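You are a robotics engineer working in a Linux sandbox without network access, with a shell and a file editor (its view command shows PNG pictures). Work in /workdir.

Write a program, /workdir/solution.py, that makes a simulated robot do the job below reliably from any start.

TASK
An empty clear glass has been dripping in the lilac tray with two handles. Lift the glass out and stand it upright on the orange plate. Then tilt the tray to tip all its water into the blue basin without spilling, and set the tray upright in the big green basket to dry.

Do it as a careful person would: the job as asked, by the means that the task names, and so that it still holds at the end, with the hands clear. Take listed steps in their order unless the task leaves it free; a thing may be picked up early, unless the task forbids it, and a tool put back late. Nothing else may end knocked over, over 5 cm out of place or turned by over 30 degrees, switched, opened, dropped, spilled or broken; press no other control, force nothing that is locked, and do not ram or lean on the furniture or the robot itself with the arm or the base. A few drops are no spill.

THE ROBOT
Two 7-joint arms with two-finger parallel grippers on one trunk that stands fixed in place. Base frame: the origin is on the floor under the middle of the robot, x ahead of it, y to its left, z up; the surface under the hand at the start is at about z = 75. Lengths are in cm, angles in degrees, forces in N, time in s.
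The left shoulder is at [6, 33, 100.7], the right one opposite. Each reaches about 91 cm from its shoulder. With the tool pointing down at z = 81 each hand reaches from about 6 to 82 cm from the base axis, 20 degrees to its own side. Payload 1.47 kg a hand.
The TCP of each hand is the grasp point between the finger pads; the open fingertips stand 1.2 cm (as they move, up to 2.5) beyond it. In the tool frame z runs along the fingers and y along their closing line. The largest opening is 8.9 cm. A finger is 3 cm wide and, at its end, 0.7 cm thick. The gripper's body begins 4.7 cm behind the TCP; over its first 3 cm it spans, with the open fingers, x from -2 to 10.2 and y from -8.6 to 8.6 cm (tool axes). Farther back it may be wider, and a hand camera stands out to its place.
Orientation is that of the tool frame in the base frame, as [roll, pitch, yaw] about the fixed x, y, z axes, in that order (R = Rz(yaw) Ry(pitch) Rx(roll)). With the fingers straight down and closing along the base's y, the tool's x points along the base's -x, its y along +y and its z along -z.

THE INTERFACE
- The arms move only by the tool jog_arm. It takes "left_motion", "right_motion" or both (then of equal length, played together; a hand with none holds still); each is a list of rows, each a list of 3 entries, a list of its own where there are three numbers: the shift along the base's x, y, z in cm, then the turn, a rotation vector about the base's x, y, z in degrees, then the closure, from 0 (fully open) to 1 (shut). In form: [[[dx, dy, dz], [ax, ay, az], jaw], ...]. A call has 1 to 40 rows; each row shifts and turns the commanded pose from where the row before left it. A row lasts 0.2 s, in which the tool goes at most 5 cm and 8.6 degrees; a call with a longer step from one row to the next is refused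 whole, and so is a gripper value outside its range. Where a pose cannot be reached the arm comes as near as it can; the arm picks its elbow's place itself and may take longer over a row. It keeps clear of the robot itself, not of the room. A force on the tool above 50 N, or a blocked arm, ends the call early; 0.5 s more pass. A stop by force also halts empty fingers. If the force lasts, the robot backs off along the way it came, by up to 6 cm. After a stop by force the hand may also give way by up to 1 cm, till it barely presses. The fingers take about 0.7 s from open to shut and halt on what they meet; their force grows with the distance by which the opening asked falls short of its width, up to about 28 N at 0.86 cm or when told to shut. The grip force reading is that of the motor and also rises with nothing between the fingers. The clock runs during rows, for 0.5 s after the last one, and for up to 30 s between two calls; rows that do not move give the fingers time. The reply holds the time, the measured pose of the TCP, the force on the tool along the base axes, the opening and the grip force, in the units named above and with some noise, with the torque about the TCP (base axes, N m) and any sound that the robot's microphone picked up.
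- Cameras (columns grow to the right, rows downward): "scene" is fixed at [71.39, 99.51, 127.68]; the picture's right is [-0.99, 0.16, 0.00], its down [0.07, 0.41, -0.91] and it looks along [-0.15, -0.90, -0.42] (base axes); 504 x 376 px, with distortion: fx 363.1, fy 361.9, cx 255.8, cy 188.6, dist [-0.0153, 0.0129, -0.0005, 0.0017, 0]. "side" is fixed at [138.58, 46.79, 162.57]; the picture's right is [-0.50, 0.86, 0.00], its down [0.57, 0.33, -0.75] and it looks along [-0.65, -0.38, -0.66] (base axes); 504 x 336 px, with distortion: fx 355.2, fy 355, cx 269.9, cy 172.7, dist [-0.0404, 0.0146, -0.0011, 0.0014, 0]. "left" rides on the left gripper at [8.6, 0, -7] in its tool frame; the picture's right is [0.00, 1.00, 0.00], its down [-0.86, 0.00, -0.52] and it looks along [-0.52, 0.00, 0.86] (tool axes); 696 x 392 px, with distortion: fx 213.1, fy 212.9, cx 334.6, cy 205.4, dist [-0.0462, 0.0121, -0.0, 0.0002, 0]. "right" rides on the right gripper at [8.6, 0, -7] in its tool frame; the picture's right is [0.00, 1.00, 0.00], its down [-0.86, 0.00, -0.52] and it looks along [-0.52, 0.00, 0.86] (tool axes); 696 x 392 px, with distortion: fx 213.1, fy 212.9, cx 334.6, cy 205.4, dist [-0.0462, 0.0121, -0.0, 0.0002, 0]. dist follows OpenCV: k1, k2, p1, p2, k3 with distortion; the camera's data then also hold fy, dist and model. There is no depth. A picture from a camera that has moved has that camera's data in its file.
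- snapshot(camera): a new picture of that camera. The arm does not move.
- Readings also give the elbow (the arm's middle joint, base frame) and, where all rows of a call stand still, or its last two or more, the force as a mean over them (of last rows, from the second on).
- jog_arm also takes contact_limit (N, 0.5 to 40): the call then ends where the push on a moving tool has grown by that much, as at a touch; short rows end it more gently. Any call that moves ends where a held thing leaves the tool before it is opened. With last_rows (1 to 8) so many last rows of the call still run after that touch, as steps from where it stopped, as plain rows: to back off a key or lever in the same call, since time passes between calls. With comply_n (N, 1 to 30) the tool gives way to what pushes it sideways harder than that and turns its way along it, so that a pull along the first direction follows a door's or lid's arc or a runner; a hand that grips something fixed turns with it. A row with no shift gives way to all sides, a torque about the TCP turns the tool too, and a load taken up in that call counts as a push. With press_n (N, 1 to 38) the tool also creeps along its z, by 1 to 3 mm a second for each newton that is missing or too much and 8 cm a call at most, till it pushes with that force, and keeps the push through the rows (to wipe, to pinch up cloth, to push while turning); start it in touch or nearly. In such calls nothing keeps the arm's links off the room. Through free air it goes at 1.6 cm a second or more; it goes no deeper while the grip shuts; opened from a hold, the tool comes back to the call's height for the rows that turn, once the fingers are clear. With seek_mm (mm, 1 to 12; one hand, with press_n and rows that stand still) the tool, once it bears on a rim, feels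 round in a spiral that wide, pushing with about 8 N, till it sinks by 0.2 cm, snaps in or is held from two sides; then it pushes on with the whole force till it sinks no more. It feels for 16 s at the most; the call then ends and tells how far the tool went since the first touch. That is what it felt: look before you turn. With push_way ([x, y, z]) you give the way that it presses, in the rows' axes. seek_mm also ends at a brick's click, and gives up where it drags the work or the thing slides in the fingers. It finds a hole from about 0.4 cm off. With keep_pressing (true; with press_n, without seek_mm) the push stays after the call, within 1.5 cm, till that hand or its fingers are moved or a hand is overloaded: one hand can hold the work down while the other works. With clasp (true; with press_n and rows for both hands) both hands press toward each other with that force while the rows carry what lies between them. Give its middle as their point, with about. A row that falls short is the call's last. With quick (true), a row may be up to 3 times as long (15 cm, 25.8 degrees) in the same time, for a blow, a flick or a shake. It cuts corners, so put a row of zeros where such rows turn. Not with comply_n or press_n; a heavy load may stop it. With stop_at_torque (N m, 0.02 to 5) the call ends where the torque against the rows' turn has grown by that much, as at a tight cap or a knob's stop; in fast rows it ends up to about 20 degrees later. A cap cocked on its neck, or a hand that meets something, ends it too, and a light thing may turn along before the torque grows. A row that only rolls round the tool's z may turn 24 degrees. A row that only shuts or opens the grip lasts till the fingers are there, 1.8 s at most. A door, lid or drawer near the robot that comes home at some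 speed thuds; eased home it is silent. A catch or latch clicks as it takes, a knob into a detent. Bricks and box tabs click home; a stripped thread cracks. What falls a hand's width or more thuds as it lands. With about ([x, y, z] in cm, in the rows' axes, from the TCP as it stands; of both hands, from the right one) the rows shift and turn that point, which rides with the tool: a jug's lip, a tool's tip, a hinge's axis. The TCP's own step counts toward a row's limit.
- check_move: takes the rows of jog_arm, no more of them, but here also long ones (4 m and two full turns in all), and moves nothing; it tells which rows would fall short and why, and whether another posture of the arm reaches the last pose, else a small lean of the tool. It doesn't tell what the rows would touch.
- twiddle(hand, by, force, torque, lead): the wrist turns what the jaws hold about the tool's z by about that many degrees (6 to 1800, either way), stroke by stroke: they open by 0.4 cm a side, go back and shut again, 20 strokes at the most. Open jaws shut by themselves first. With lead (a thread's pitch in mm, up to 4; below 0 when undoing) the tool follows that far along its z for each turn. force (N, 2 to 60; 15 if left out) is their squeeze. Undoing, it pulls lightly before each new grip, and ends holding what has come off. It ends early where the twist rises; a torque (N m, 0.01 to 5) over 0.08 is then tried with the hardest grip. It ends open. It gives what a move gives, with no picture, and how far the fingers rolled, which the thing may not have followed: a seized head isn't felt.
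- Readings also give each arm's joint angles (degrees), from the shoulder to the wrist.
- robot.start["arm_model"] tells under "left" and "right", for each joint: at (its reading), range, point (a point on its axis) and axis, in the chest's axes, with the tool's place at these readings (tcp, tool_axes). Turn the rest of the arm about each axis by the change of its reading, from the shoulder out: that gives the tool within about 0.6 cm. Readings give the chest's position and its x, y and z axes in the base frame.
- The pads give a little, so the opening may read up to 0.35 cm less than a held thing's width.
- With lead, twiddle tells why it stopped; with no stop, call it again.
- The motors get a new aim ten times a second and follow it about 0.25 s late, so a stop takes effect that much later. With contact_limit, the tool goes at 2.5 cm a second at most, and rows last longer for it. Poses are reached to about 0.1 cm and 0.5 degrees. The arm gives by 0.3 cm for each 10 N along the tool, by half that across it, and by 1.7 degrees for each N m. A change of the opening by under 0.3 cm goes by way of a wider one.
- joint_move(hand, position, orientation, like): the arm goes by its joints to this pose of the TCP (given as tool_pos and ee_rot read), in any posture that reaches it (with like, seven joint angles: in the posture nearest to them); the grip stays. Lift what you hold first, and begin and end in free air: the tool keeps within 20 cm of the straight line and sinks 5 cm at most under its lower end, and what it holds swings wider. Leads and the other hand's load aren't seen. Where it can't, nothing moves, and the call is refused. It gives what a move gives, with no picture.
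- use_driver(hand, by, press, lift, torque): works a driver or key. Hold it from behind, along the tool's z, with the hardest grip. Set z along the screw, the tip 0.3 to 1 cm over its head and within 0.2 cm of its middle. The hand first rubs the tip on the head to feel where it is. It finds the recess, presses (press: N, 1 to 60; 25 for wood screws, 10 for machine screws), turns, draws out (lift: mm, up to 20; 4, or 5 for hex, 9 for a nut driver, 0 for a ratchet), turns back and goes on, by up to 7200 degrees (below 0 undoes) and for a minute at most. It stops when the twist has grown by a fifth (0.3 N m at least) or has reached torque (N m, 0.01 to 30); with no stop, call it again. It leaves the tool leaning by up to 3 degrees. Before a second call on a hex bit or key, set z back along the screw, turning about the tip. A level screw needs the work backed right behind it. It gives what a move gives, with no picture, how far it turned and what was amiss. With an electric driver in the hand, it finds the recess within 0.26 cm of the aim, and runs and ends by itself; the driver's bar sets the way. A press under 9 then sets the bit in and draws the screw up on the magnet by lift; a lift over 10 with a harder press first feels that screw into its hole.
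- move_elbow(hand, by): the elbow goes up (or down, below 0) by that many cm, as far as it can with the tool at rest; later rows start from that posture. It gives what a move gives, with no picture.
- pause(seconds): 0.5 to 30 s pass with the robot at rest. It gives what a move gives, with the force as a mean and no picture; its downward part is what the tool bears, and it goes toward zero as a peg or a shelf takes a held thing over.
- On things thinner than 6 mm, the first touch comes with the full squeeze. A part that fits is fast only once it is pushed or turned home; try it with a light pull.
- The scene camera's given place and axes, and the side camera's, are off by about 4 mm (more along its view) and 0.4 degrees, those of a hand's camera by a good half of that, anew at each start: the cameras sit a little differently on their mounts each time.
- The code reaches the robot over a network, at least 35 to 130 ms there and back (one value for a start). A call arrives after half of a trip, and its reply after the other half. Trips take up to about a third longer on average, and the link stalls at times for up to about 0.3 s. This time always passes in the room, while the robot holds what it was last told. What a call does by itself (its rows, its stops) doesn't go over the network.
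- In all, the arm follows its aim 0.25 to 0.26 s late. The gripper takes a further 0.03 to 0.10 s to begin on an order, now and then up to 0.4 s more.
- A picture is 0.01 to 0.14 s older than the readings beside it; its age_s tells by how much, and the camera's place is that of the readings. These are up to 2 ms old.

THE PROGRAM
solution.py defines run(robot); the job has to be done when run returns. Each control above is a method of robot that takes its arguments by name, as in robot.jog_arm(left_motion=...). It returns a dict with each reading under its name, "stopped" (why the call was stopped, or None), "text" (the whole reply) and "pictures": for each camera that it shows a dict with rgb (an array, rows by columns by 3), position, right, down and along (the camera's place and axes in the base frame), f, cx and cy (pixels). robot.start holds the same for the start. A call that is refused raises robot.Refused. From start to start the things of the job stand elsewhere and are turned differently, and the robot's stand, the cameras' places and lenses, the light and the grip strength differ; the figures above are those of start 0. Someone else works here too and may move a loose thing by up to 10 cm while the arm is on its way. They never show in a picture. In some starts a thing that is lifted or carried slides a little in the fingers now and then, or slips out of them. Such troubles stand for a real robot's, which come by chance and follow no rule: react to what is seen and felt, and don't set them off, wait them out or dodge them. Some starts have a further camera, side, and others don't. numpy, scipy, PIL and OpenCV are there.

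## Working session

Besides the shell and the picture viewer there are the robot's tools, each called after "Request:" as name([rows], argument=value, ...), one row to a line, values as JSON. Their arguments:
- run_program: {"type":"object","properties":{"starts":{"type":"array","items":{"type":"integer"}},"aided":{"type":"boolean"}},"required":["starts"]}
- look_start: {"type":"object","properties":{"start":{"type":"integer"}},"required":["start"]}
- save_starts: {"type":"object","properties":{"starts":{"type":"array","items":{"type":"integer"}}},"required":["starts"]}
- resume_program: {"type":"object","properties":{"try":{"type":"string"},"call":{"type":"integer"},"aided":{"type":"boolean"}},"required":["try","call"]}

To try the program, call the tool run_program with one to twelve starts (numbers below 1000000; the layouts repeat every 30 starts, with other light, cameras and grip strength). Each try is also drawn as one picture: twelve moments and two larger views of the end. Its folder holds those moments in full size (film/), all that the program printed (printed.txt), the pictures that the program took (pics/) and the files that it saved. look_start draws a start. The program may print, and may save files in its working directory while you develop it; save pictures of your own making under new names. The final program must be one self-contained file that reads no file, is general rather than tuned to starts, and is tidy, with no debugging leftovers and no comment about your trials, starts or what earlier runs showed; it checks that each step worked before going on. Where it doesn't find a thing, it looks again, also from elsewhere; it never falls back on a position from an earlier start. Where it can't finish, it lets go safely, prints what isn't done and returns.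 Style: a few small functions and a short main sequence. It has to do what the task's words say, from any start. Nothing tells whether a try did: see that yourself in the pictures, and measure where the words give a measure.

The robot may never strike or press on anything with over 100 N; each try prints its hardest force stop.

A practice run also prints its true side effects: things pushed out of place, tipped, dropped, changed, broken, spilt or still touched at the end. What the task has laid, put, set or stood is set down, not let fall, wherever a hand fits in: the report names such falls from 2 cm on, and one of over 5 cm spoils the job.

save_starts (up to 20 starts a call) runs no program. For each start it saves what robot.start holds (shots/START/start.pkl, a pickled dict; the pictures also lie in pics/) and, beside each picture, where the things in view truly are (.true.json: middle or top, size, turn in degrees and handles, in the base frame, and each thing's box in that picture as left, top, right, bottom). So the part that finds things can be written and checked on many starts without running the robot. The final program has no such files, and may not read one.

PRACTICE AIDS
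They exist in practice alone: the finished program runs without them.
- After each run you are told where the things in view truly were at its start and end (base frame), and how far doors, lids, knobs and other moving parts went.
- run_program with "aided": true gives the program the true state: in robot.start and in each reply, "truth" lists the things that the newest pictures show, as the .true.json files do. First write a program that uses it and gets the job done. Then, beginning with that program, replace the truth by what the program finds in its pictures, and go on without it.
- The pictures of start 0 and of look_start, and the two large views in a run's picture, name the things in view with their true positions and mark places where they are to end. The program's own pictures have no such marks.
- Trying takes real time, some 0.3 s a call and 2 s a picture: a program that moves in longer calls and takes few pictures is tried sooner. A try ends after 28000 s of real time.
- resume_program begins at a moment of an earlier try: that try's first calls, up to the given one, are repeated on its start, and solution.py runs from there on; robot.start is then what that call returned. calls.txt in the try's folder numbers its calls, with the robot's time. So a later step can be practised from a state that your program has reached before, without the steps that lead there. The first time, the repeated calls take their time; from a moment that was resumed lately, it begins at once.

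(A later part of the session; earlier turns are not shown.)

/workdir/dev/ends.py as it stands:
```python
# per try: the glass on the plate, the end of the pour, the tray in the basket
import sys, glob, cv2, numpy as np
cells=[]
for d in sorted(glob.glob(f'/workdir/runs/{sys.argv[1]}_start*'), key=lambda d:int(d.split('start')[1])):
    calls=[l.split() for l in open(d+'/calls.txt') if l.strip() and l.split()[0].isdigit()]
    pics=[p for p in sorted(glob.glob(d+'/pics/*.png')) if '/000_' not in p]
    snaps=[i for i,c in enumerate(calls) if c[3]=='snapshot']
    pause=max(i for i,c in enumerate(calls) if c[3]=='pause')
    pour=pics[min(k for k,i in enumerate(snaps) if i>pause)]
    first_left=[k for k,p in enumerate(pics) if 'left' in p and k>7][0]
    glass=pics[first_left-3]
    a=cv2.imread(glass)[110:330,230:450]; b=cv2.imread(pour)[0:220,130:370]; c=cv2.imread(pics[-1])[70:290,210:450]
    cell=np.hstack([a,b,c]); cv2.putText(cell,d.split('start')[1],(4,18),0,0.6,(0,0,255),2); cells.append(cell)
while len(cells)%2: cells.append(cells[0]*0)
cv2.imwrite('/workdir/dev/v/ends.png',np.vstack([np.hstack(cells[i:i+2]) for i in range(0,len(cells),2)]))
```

View /workdir/dev/v/ends.png

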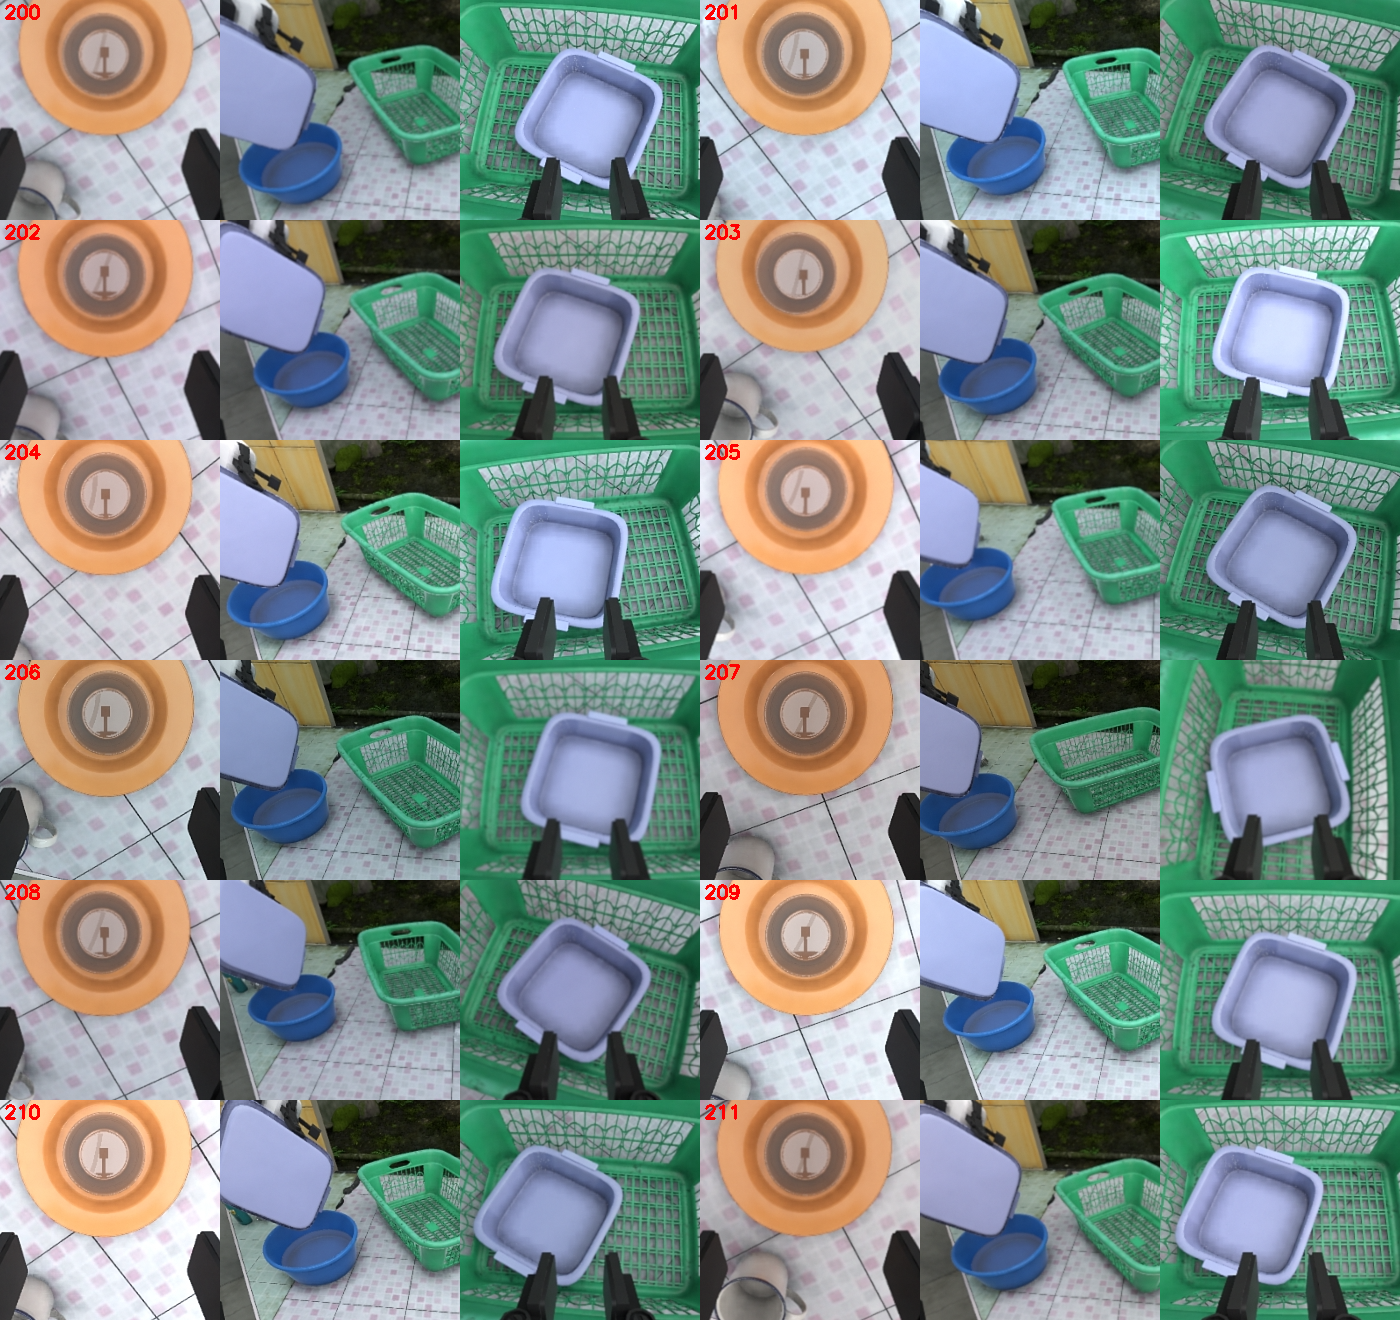

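Request:
run_program(starts=[212,213,214,215,216,217,218,219,220])

```text
start 212: the program ran to its end; ended at 116 s after 61 calls; force stops 0; side effects: none; picture: runs/025_start212/film.png
truly, at the start (base frame, cm): tumbler middle [55.0, 2.0, 80.0], turned -90.0 degrees; deep plate middle [70.8, -37.4, 76.5], turned -90.0 degrees; deep tray middle [55.0, 2.0, 78.1], turned 0.0 degrees; rinsing basin middle [41.2, 40.8, 80.3], turned -157.0 degrees; basket top [85.0, 25.0, 75.7], turned 0.0 degrees; enamel mug middle [40.0, -31.5, 79.0], turned -90.0 degrees
truly, at the end (base frame, cm): tumbler middle [70.5, -37.6, 80.0], turned -129.0 degrees; deep plate middle [70.8, -37.4, 76.5], turned -90.0 degrees; deep tray middle [85.1, 25.4, 78.8], turned 74.0 degrees; rinsing basin middle [41.2, 40.8, 80.3], turned -157.0 degrees; basket top [85.0, 25.0, 75.7], turned 0.0 degrees; dish basket middle [85.0, 25.0, 83.3], turned 0.0 degrees; enamel mug middle [40.0, -31.5, 79.0], turned -90.0 degrees
Done: the glass stands on the plate and the emptied tray in the basket.

start 213: the program ran to its end; ended at 111 s after 61 calls; force stops 0; side effects: none; picture: runs/025_start213/film.png
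truly, at the start (base frame, cm): tumbler middle [55.0, 7.0, 80.0], turned -90.0 degrees; deep plate middle [63.0, -33.3, 76.5], turned 101.0 degrees; deep tray middle [55.0, 7.0, 78.1], turned 0.0 degrees; rinsing basin middle [41.0, 45.1, 80.3], turned 157.0 degrees; basket top [85.0, 30.0, 75.7], turned 0.0 degrees; enamel mug middle [40.0, -26.5, 79.0], turned -90.0 degrees
truly, at the end (base frame, cm): tumbler middle [63.1, -33.4, 80.0], turned -130.0 degrees; deep plate middle [63.0, -33.3, 76.5], turned 101.0 degrees; deep tray middle [84.8, 30.7, 78.8], turned 72.0 degrees; rinsing basin middle [41.0, 45.1, 80.3], turned 157.0 degrees; basket top [85.0, 30.0, 75.7], turned 0.0 degrees; dish basket middle [85.0, 30.0, 83.3], turned 0.0 degrees; enamel mug middle [40.0, -26.5, 79.0], turned -90.0 degrees
Done: the glass stands on the plate and the emptied tray in the basket.

start 214: the program ran to its end; ended at 110 s after 62 calls; force stops 0; side effects: none; picture: runs/025_start214/film.png
truly, at the start (base frame, cm): tumbler middle [55.0, -3.0, 80.0], turned -90.0 degrees; deep plate middle [65.2, -37.0, 76.5], turned 81.0 degrees; deep tray middle [55.0, -3.0, 78.1], turned 0.0 degrees; rinsing basin middle [43.5, 35.8, 80.3], turned 53.0 degrees; basket top [87.7, 37.5, 75.7], turned 180.0 degrees; enamel mug middle [40.0, -36.5, 79.0], turned -90.0 degrees
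truly, at the end (base frame, cm): tumbler middle [65.1, -37.0, 80.0], turned -127.0 degrees; deep plate middle [65.2, -37.0, 76.5], turned 81.0 degrees; deep tray middle [87.6, 40.5, 78.8], turned 73.0 degrees; rinsing basin middle [43.5, 35.8, 80.3], turned 53.0 degrees; basket top [87.7, 37.5, 75.7], turned 180.0 degrees; dish basket middle [87.7, 37.5, 83.3], turned 180.0 degrees; enamel mug middle [40.0, -36.5, 79.0], turned -90.0 degrees
Done: the glass stands on the plate and the emptied tray in the basket.

start 215: the program ran to its end; ended at 117 s after 61 calls; force stops 0; side effects: none; picture: runs/025_start215/film.png
truly, at the start (base frame, cm): tumbler middle [55.0, -3.0, 80.0], turned -90.0 degrees; deep plate middle [63.7, -35.5, 76.5], turned 166.0 degrees; deep tray middle [55.0, -3.0, 78.1], turned 0.0 degrees; rinsing basin middle [39.1, 31.3, 80.3], turned -89.0 degrees; basket top [85.0, 20.0, 75.7], turned 0.0 degrees; enamel mug middle [40.0, -36.5, 79.0], turned -90.0 degrees
truly, at the end (base frame, cm): tumbler middle [63.5, -35.3, 80.0], turned -124.0 degrees; deep plate middle [63.7, -35.5, 76.5], turned 166.0 degrees; deep tray middle [85.6, 20.5, 78.8], turned 75.0 degrees; rinsing basin middle [39.1, 31.3, 80.3], turned -89.0 degrees; basket top [85.0, 20.0, 75.7], turned 0.0 degrees; dish basket middle [85.0, 20.0, 83.3], turned 0.0 degrees; enamel mug middle [40.0, -36.5, 79.0], turned -90.0 degrees
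Done: the glass stands on the plate and the emptied tray in the basket.

start 216: the program ran to its end; ended at 112 s after 61 calls; force stops 0; side effects: none; picture: runs/025_start216/film.png
truly, at the start (base frame, cm): tumbler middle [55.0, -3.0, 80.0], turned -90.0 degrees; deep plate middle [57.3, -39.9, 76.5], turned -179.0 degrees; deep tray middle [55.0, -3.0, 78.1], turned 0.0 degrees; rinsing basin middle [40.5, 30.9, 80.3], turned -107.0 degrees; basket top [88.1, 35.8, 75.7], turned 93.0 degrees; enamel mug middle [40.0, -36.5, 79.0], turned -90.0 degrees
truly, at the end (base frame, cm): tumbler middle [56.9, -39.9, 80.0], turned -131.0 degrees; deep plate middle [57.3, -39.9, 76.5], turned -178.0 degrees; deep tray middle [88.1, 37.6, 78.8], turned 21.0 degrees; rinsing basin middle [40.5, 30.9, 80.3], turned -107.0 degrees; basket top [88.1, 35.8, 75.7], turned 92.0 degrees; dish basket middle [88.1, 35.8, 83.3], turned 92.0 degrees; enamel mug middle [40.0, -36.5, 79.0], turned -90.0 degrees
Done: the glass stands on the plate and the emptied tray in the basket.

start 217: the program ran to its end; ended at 171 s after 93 calls; force stops 0; side effects: none; picture: runs/025_start217/film.png
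truly, at the start (base frame, cm): tumbler middle [55.0, -3.0, 80.0], turned -90.0 degrees; deep plate middle [66.7, -34.4, 76.5], turned -35.0 degrees; deep tray middle [55.0, -3.0, 78.1], turned 0.0 degrees; rinsing basin middle [43.6, 39.6, 80.3], turned 81.0 degrees; basket top [85.0, 20.0, 75.7], turned 0.0 degrees
truly, at the end (base frame, cm): tumbler middle [66.7, -34.5, 80.0], turned -133.0 degrees; deep plate middle [66.7, -34.4, 76.5], turned -35.0 degrees; deep tray middle [84.4, 20.7, 78.8], turned 77.0 degrees; rinsing basin middle [43.6, 39.6, 80.3], turned 81.0 degrees; basket top [85.0, 20.0, 75.7], turned 0.0 degrees; dish basket middle [85.0, 20.0, 83.3], turned 0.0 degrees; enamel mug middle [40.0, -36.5, 79.0], turned -90.0 degrees
Trying again: the glass slipped out of the fingers.
Trying again: the tray slid in the fingers.
Done: the glass stands on the plate and the emptied tray in the basket.

start 218: the program ran to its end; ended at 137 s after 78 calls; force stops 0; side effects: none; picture: runs/025_start218/film.png
truly, at the start (base frame, cm): tumbler middle [55.0, -3.0, 80.0], turned -90.0 degrees; deep plate middle [63.2, -43.4, 76.5], turned 99.0 degrees; deep tray middle [55.0, -3.0, 78.1], turned 0.0 degrees; rinsing basin middle [42.6, 33.8, 80.3], turned 123.0 degrees; basket top [92.4, 23.4, 75.7], turned 7.0 degrees
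truly, at the end (base frame, cm): tumbler middle [62.9, -43.5, 80.0], turned -135.0 degrees; deep plate middle [63.2, -43.4, 76.5], turned 99.0 degrees; deep tray middle [91.3, 32.3, 78.8], turned 70.0 degrees; rinsing basin middle [42.6, 33.8, 80.3], turned 123.0 degrees; basket top [92.4, 23.4, 75.7], turned 7.0 degrees; dish basket middle [92.4, 23.4, 83.3], turned 7.0 degrees; enamel mug middle [40.0, -36.5, 79.0], turned -90.0 degrees
Trying again: the tray slid in the fingers.
Done: the glass stands on the plate and the emptied tray in the basket.

start 219: the program ran to its end; ended at 116 s after 61 calls; force stops 0; side effects: none; picture: runs/025_start219/film.png
truly, at the start (base frame, cm): tumbler middle [55.0, 2.0, 80.0], turned -90.0 degrees; deep plate middle [63.9, -30.0, 76.5], turned -47.0 degrees; deep tray middle [55.0, 2.0, 78.1], turned 0.0 degrees; rinsing basin middle [50.1, 35.4, 80.3], turned -177.0 degrees; basket top [85.0, 25.0, 75.7], turned 0.0 degrees; enamel mug middle [40.0, -31.5, 79.0], turned -90.0 degrees
truly, at the end (base frame, cm): tumbler middle [63.9, -30.1, 80.0], turned -129.0 degrees; deep plate middle [63.9, -30.0, 76.5], turned -47.0 degrees; deep tray middle [85.2, 25.6, 78.8], turned 75.0 degrees; rinsing basin middle [50.1, 35.4, 80.3], turned -177.0 degrees; basket top [85.0, 25.0, 75.7], turned 0.0 degrees; dish basket middle [85.0, 25.0, 83.3], turned 0.0 degrees; enamel mug middle [40.0, -31.5, 79.0], turned -90.0 degrees
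Done: the glass stands on the plate and the emptied tray in the basket.

start 220: the program ran to its end; ended at 110 s after 61 calls; force stops 0; side effects: none; picture: runs/025_start220/film.png
truly, at the start (base frame, cm): tumbler middle [60.0, 7.0, 80.0], turned -90.0 degrees; deep plate middle [70.7, -34.9, 76.5], turned 101.0 degrees; deep tray middle [60.0, 7.0, 78.1], turned 0.0 degrees; rinsing basin middle [51.2, 44.5, 80.3], turned -3.0 degrees; basket top [90.0, 30.0, 75.7], turned 0.0 degrees; enamel mug middle [45.0, -26.5, 79.0], turned -90.0 degrees
truly, at the end (base frame, cm): tumbler middle [70.8, -34.6, 80.0], turned -134.0 degrees; deep plate middle [70.7, -34.9, 76.5], turned 101.0 degrees; deep tray middle [88.7, 30.7, 78.8], turned 77.0 degrees; rinsing basin middle [51.2, 44.5, 80.3], turned -3.0 degrees; basket top [90.0, 30.0, 75.7], turned 0.0 degrees; dish basket middle [90.0, 30.0, 83.3], turned 0.0 degrees; enamel mug middle [45.0, -26.5, 79.0], turned -90.0 degrees
Done: the glass stands on the plate and the emptied tray in the basket.
```

Request:
run_program(starts=[221,222,223,224,225,226,227,228,229])

```text
start 221: the program ran to its end; ended at 113 s after 61 calls; force stops 0; side effects: none; picture: runs/026_start221/film.png
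truly, at the start (base frame, cm): tumbler middle [55.0, -3.0, 80.0], turned -90.0 degrees; deep plate middle [66.3, -31.7, 76.5], turned 15.0 degrees; deep tray middle [55.0, -3.0, 78.1], turned 0.0 degrees; rinsing basin middle [43.4, 33.6, 80.3], turned 150.0 degrees; basket top [85.0, 20.0, 75.7], turned 0.0 degrees
truly, at the end (base frame, cm): tumbler middle [65.9, -31.9, 80.0], turned -125.0 degrees; deep plate middle [66.3, -31.7, 76.5], turned 15.0 degrees; deep tray middle [84.4, 20.9, 78.8], turned 75.0 degrees; rinsing basin middle [43.4, 33.6, 80.3], turned 150.0 degrees; basket top [85.0, 20.0, 75.7], turned 0.0 degrees; dish basket middle [85.0, 20.0, 83.3], turned 0.0 degrees; enamel mug middle [40.0, -36.5, 79.0], turned -90.0 degrees
Done: the glass stands on the plate and the emptied tray in the basket.

start 222: the program ran to its end; ended at 114 s after 61 calls; force stops 0; side effects: none; picture: runs/026_start222/film.png
truly, at the start (base frame, cm): tumbler middle [55.0, 2.0, 80.0], turned -90.0 degrees; deep plate middle [61.1, -26.7, 76.5], turned 83.0 degrees; deep tray middle [55.0, 2.0, 78.1], turned 0.0 degrees; rinsing basin middle [42.8, 36.0, 80.3], turned -172.0 degrees; basket top [85.0, 25.0, 75.7], turned 0.0 degrees; enamel mug middle [40.0, -31.5, 79.0], turned -90.0 degrees
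truly, at the end (base frame, cm): tumbler middle [60.9, -26.8, 80.0], turned -119.0 degrees; deep plate middle [61.1, -26.7, 76.5], turned 83.0 degrees; deep tray middle [84.6, 26.1, 78.8], turned 73.0 degrees; rinsing basin middle [42.8, 36.0, 80.3], turned -173.0 degrees; basket top [85.0, 25.0, 75.7], turned 0.0 degrees; dish basket middle [85.0, 25.0, 83.3], turned 0.0 degrees; enamel mug middle [40.0, -31.5, 79.0], turned -90.0 degrees
Done: the glass stands on the plate and the emptied tray in the basket.

start 223: the program ran to its end; ended at 117 s after 61 calls; force stops 0; side effects: none; picture: runs/026_start223/film.png
truly, at the start (base frame, cm): tumbler middle [55.0, -3.0, 80.0], turned -90.0 degrees; deep plate middle [61.3, -33.7, 76.5], turned 104.0 degrees; deep tray middle [55.0, -3.0, 78.1], turned 0.0 degrees; rinsing basin middle [43.5, 36.5, 80.3], turned 88.0 degrees; basket top [85.0, 20.0, 75.7], turned 0.0 degrees
truly, at the end (base frame, cm): tumbler middle [61.4, -33.9, 80.0], turned -122.0 degrees; deep plate middle [61.3, -33.7, 76.5], turned 104.0 degrees; deep tray middle [84.3, 20.7, 78.8], turned 78.0 degrees; rinsing basin middle [43.5, 36.5, 80.3], turned 88.0 degrees; basket top [85.0, 20.0, 75.7], turned 0.0 degrees; dish basket middle [85.0, 20.0, 83.3], turned 0.0 degrees; enamel mug middle [40.0, -36.5, 79.0], turned -90.0 degrees
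Done: the glass stands on the plate and the emptied tray in the basket.

start 224: the program ran to its end; ended at 117 s after 61 calls; force stops 0; side effects: none; picture: runs/026_start224/film.png
truly, at the start (base frame, cm): tumbler middle [55.0, -3.0, 80.0], turned -90.0 degrees; deep plate middle [63.8, -41.7, 76.5], turned -168.0 degrees; deep tray middle [55.0, -3.0, 78.1], turned 0.0 degrees; rinsing basin middle [42.4, 37.6, 80.3], turned 117.0 degrees; basket top [85.0, 20.0, 75.7], turned 0.0 degrees
truly, at the end (base frame, cm): tumbler middle [63.7, -42.0, 80.0], turned -130.0 degrees; deep plate middle [63.8, -41.7, 76.5], turned -168.0 degrees; deep tray middle [85.4, 20.6, 78.8], turned 75.0 degrees; rinsing basin middle [42.4, 37.6, 80.3], turned 117.0 degrees; basket top [85.0, 20.0, 75.7], turned 0.0 degrees; dish basket middle [85.0, 20.0, 83.3], turned 0.0 degrees; enamel mug middle [40.0, -36.5, 79.0], turned -90.0 degrees
Done: the glass stands on the plate and the emptied tray in the basket.

start 225: the program ran to its end; ended at 115 s after 61 calls; force stops 0; side effects: none; picture: runs/026_start225/film.png
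truly, at the start (base frame, cm): tumbler middle [55.0, -3.0, 80.0], turned -90.0 degrees; deep plate middle [62.7, -32.4, 76.5], turned -57.0 degrees; deep tray middle [55.0, -3.0, 78.1], turned 0.0 degrees; rinsing basin middle [47.6, 39.5, 80.3], turned 114.0 degrees; basket top [90.2, 26.4, 75.7], turned -175.0 degrees
truly, at the end (base frame, cm): tumbler middle [62.4, -32.6, 80.0], turned -121.0 degrees; deep plate middle [62.7, -32.4, 76.5], turned -57.0 degrees; deep tray middle [89.4, 32.8, 78.8], turned 76.0 degrees; rinsing basin middle [47.6, 39.5, 80.3], turned 114.0 degrees; basket top [90.2, 26.4, 75.7], turned -175.0 degrees; dish basket middle [90.2, 26.4, 83.3], turned -175.0 degrees; enamel mug middle [40.0, -36.5, 79.0], turned -90.0 degrees
Done: the glass stands on the plate and the emptied tray in the basket.

start 226: the program ran to its end; ended at 115 s after 61 calls; force stops 0; side effects: none; picture: runs/026_start226/film.png
truly, at the start (base frame, cm): tumbler middle [60.0, 2.0, 80.0], turned -90.0 degrees; deep plate middle [63.8, -39.9, 76.5], turned -176.0 degrees; deep tray middle [60.0, 2.0, 78.1], turned 0.0 degrees; rinsing basin middle [47.4, 41.6, 80.3], turned 108.0 degrees; basket top [90.0, 25.0, 75.7], turned 0.0 degrees
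truly, at the end (base frame, cm): tumbler middle [63.4, -40.1, 80.0], turned -133.0 degrees; deep plate middle [63.8, -39.9, 76.5], turned -176.0 degrees; deep tray middle [88.6, 27.6, 78.8], turned 77.0 degrees; rinsing basin middle [47.4, 41.6, 80.3], turned 108.0 degrees; basket top [90.0, 25.0, 75.7], turned 0.0 degrees; dish basket middle [90.0, 25.0, 83.3], turned 0.0 degrees; enamel mug middle [45.0, -31.5, 79.0], turned -90.0 degrees
Done: the glass stands on the plate and the emptied tray in the basket.

start 227: the program ran to its end; ended at 114 s after 61 calls; force stops 0; side effects: none; picture: runs/026_start227/film.png
truly, at the start (base frame, cm): tumbler middle [55.0, -3.0, 80.0], turned -90.0 degrees; deep plate middle [60.5, -35.8, 76.5], turned -178.0 degrees; deep tray middle [55.0, -3.0, 78.1], turned 0.0 degrees; rinsing basin middle [41.0, 26.5, 80.3], turned 1.0 degrees; basket top [80.5, 39.4, 75.7], turned -3.0 degrees
truly, at the end (base frame, cm): tumbler middle [60.2, -35.7, 80.0], turned -124.0 degrees; deep plate middle [60.5, -35.8, 76.5], turned -178.0 degrees; deep tray middle [80.5, 39.7, 78.8], turned 101.0 degrees; rinsing basin middle [41.0, 26.5, 80.3], turned 1.0 degrees; basket top [80.5, 39.4, 75.7], turned -3.0 degrees; dish basket middle [80.5, 39.4, 83.3], turned -3.0 degrees; enamel mug middle [40.0, -36.5, 79.0], turned -90.0 degrees
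Done: the glass stands on the plate and the emptied tray in the basket.

start 228: the program ran to its end; ended at 105 s after 64 calls; force stops 0; side effects: none; picture: runs/026_start228/film.png
truly, at the start (base frame, cm): tumbler middle [55.0, -3.0, 80.0], turned -90.0 degrees; deep plate middle [66.3, -37.8, 76.5], turned -68.0 degrees; deep tray middle [55.0, -3.0, 78.1], turned 0.0 degrees; rinsing basin middle [39.0, 34.8, 80.3], turned 177.0 degrees; basket top [86.3, 25.7, 75.7], turned 180.0 degrees
truly, at the end (base frame, cm): tumbler middle [66.1, -37.8, 80.0], turned -132.0 degrees; deep plate middle [66.3, -37.8, 76.5], turned -68.0 degrees; deep tray middle [85.4, 25.4, 78.8], turned 61.0 degrees; rinsing basin middle [39.0, 34.8, 80.3], turned 177.0 degrees; basket top [86.2, 25.7, 75.7], turned 180.0 degrees; dish basket middle [86.2, 25.7, 83.3], turned 180.0 degrees; enamel mug middle [40.0, -36.5, 79.0], turned -90.0 degrees
Trying again: the glass slipped out of the fingers.
Trying again: the tray slipped out of the fingers.
Trying again: the left hand did not get through: stopped in row 2 (left hand): the held thing left the tool; the commanded pose is now the measured one.
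Done: the glass stands on the plate and the emptied tray in the basket.

start 229: the program ran to its end; ended at 117 s after 61 calls; force stops 0; side effects: none; picture: runs/026_start229/film.png
truly, at the start (base frame, cm): tumbler middle [55.0, 7.0, 80.0], turned -90.0 degrees; deep plate middle [61.3, -22.7, 76.5], turned -143.0 degrees; deep tray middle [55.0, 7.0, 78.1], turned 0.0 degrees; rinsing basin middle [43.2, 47.5, 80.3], turned -110.0 degrees; basket top [89.1, 32.8, 75.7], turned 7.0 degrees; enamel mug middle [40.0, -26.5, 79.0], turned -90.0 degrees
truly, at the end (base frame, cm): tumbler middle [61.2, -22.8, 80.0], turned -118.0 degrees; deep plate middle [61.3, -22.7, 76.5], turned -143.0 degrees; deep tray middle [89.0, 35.4, 78.8], turned 80.0 degrees; rinsing basin middle [43.2, 47.5, 80.3], turned -110.0 degrees; basket top [89.1, 32.8, 75.7], turned 7.0 degrees; dish basket middle [89.1, 32.8, 83.3], turned 7.0 degrees; enamel mug middle [40.0, -26.5, 79.0], turned -90.0 degrees
Done: the glass stands on the plate and the emptied tray in the basket.
```

```bash
cd /workdir; cut -c1-220 runs/026_start228/calls.txt | sed -n 1,3p; cut -c1-220 runs/026_start228/calls.txt | sed -n 50,70p; ls runs/026_start228 runs/026_start228/film; ls runs/026_start228/pics | grep png | tail -9 | tr '\n' ' '; cat runs/026_start228/printed.txt
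```

```text
1 2.5 s joint_move
2 5.5 s joint_move
3 5.6 s snapshot
50 75.3 s snapshot
51 80.7 s jog_arm
52 80.8 s snapshot
53 83.6 s jog_arm
54 83.6 s snapshot
55 89.6 s jog_arm
56 93.1 s pause
57 93.2 s snapshot
58 97.1 s jog_arm
59 97.2 s snapshot
60 97.3 s snapshot
61 102.8 s jog_arm
62 103.6 s jog_arm
63 105.1 s jog_arm
64 105.2 s snapshot
runs/026_start228:
calls.txt
film
film.png
pics
printed.txt
solution.py

runs/026_start228/film:
00_0s.png
01_6s.png
02_19s.png
03_24s.png
04_37s.png
05_48s.png
06_61s.png
07_68s.png
08_81s.png
09_90s.png
10_103s.png
11_105s.png
053_left.png 058_left.png 061_left.png 064_left.png 066_right.png 070_right.png 073_left.png 074_right.png 079_left.png Trying again: the glass slipped out of the fingers.
Trying again: the tray slipped out of the fingers.
Trying again: the left hand did not get through: stopped in row 2 (left hand): the held thing left the tool; the commanded pose is now the measured one.
Done: the glass stands on the plate and the emptied tray in the basket.
```

View /workdir/runs/026_start228/film.png

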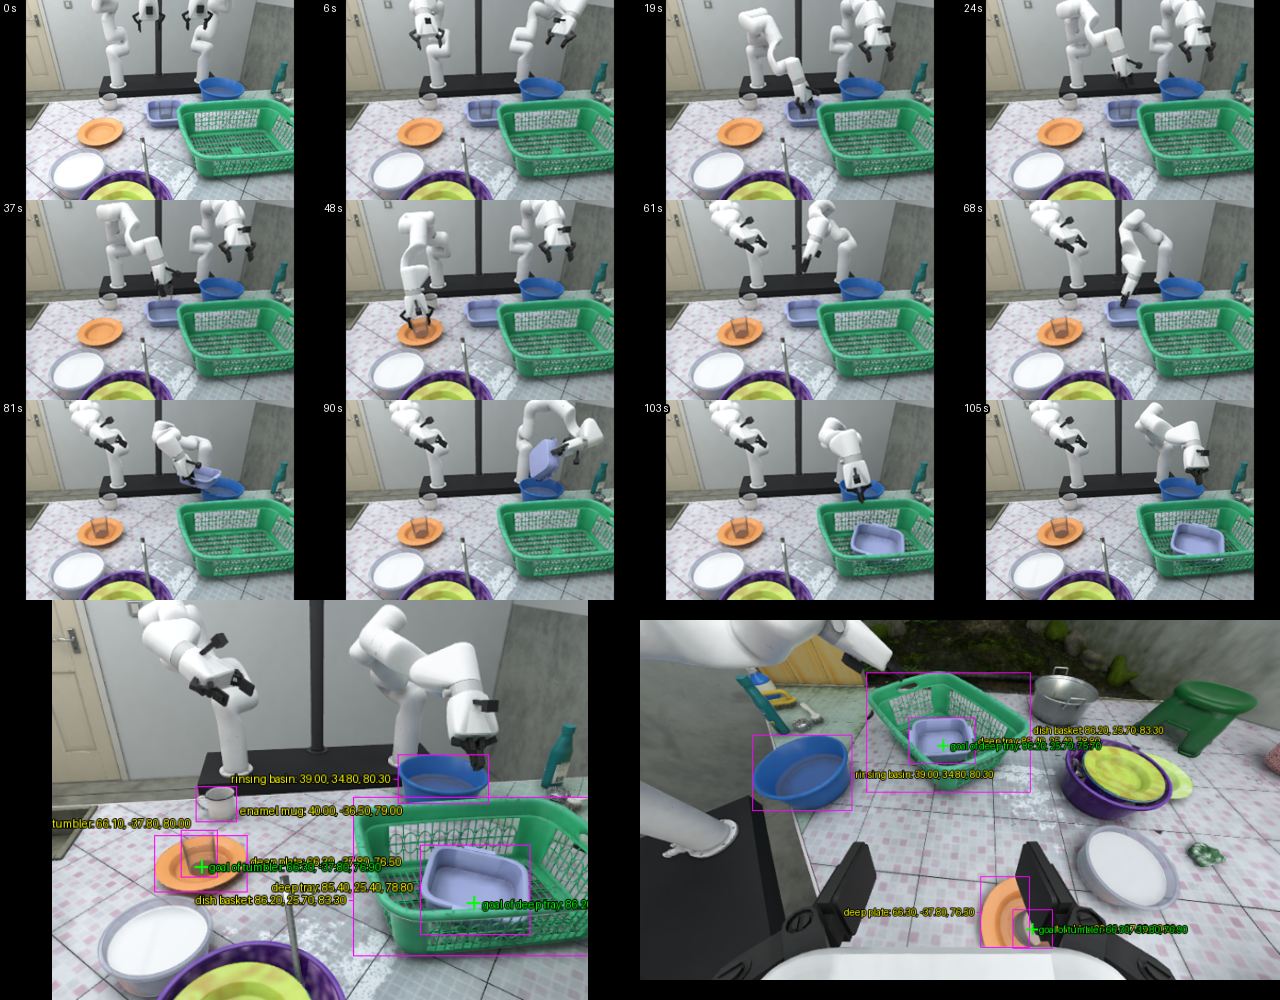

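```bash
cd /workdir; python dev/ends.py 025; cp dev/v/ends.png dev/v/ends_a.png; python dev/ends.py 026; cp dev/v/ends.png dev/v/ends_b.png; cmp solution.py dev/final.py && cmp solution.py runs/026_start229/solution.py && cmp solution.py runs/024_start200/solution.py && echo same; grep -H -v '^Done' runs/02[456]_*/printed.txt | cut -c1-120
```

```text
same
runs/024_start200/printed.txt:Trying again: the glass slipped out of the fingers.
runs/025_start217/printed.txt:Trying again: the glass slipped out of the fingers.
runs/025_start217/printed.txt:Trying again: the tray slid in the fingers.
runs/025_start218/printed.txt:Trying again: the tray slid in the fingers.
runs/026_start228/printed.txt:Trying again: the glass slipped out of the fingers.
runs/026_start228/printed.txt:Trying again: the tray slipped out of the fingers.
runs/026_start228/printed.txt:Trying again: the left hand did not get through: stopped in row 2 (left hand): the held th
```

View /workdir/dev/v/ends_a.png

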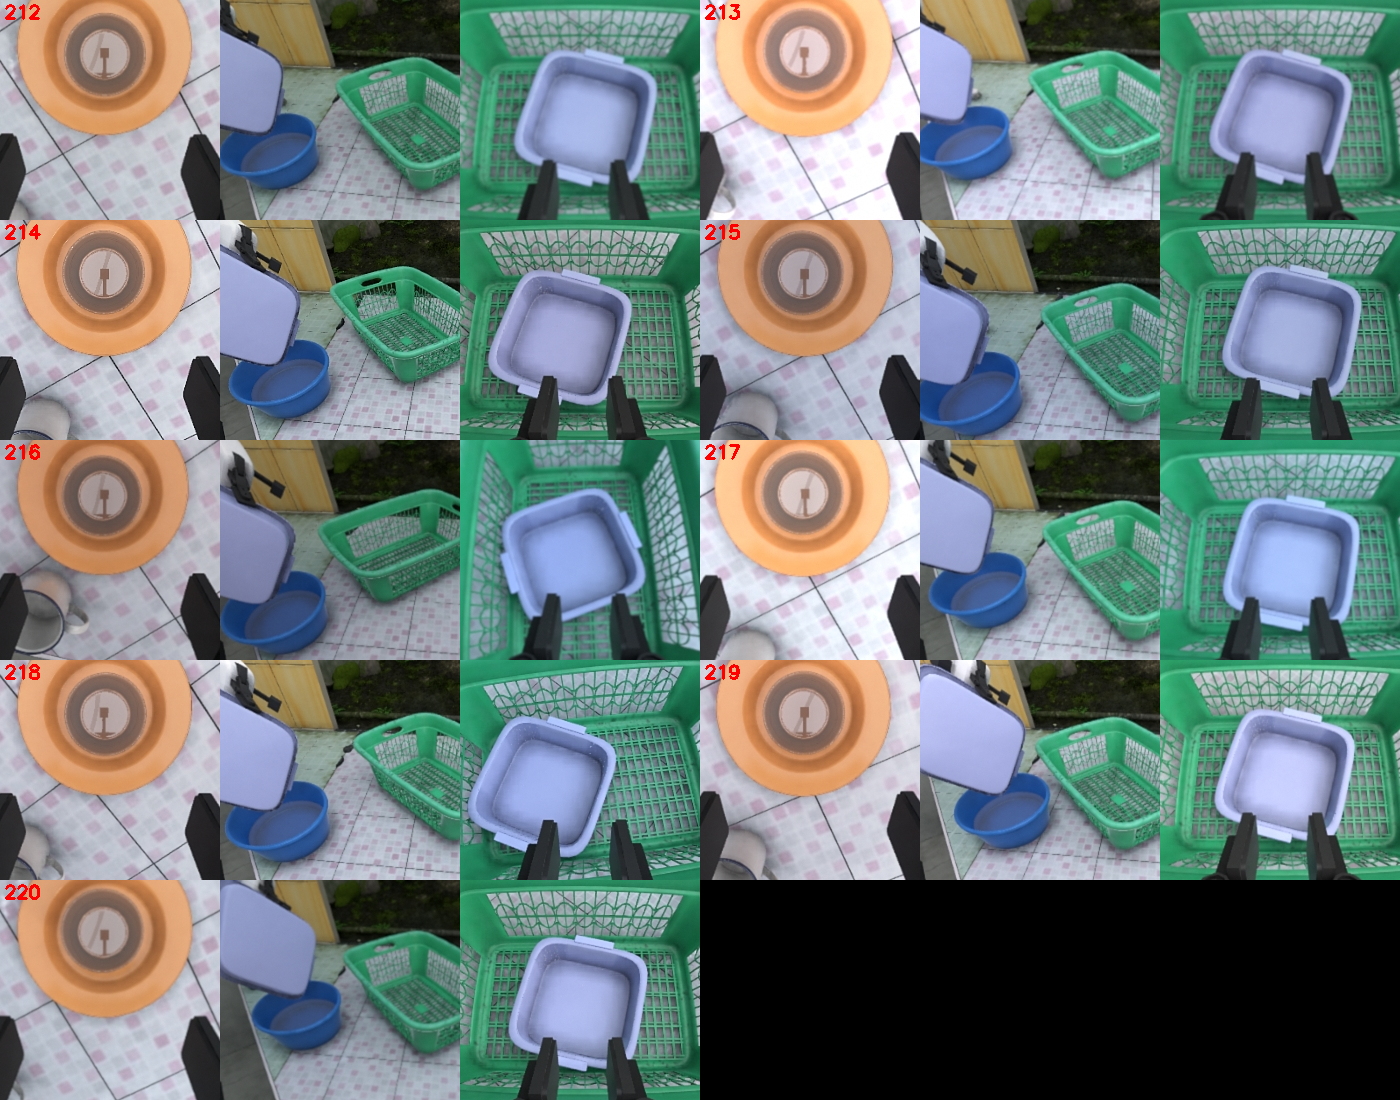

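View /workdir/dev/v/ends_b.png

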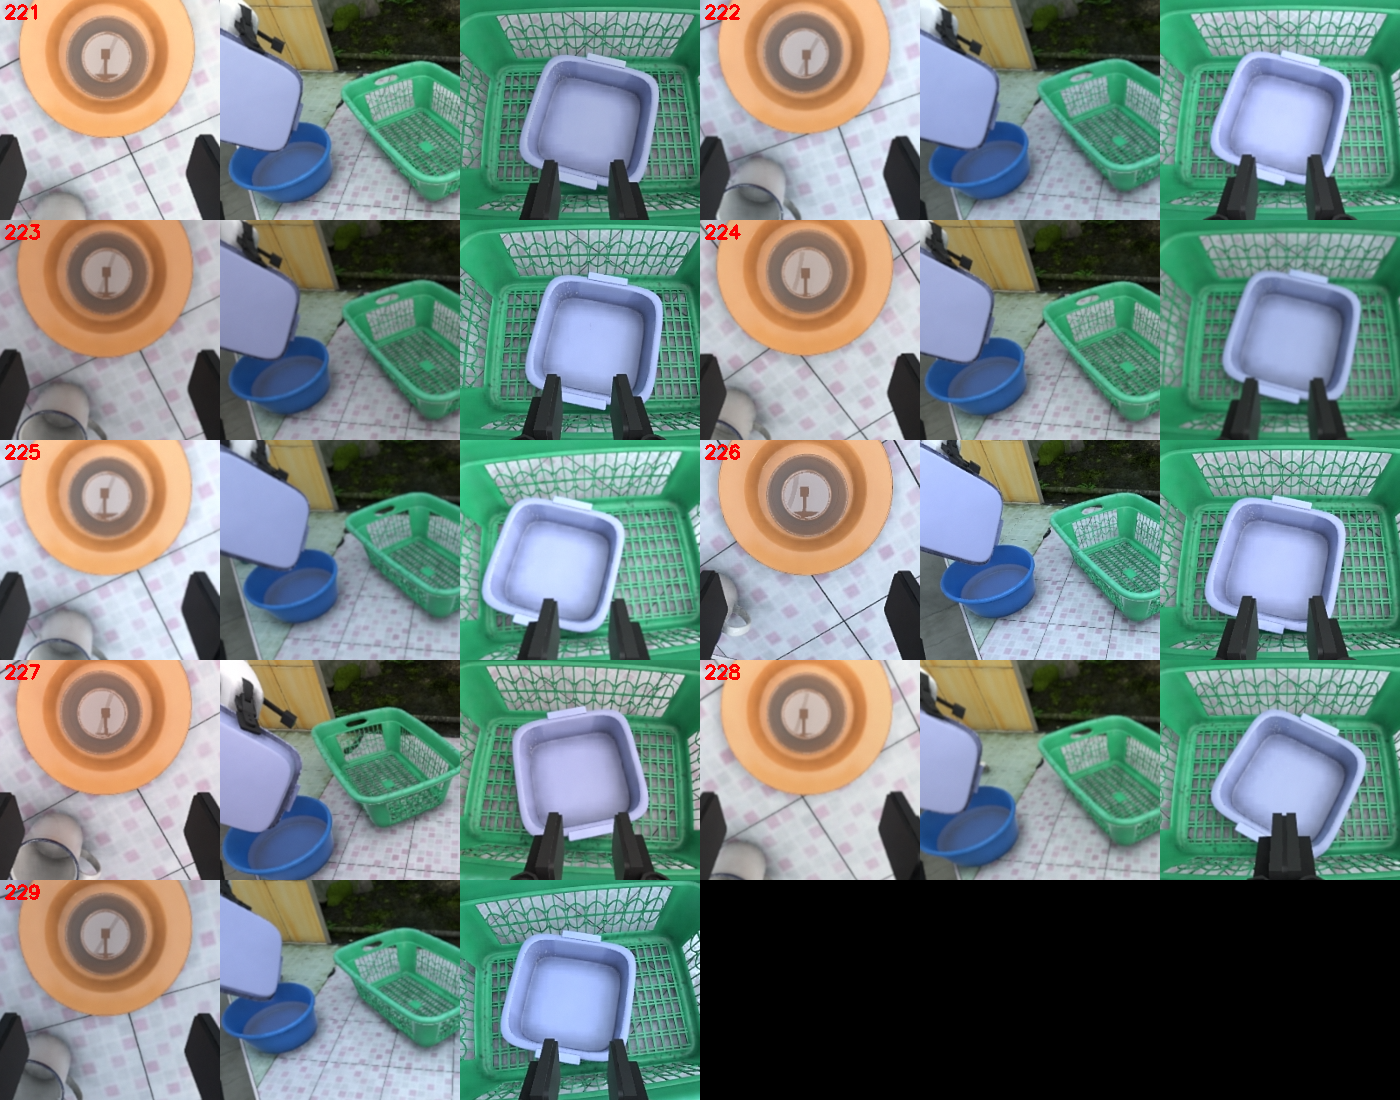

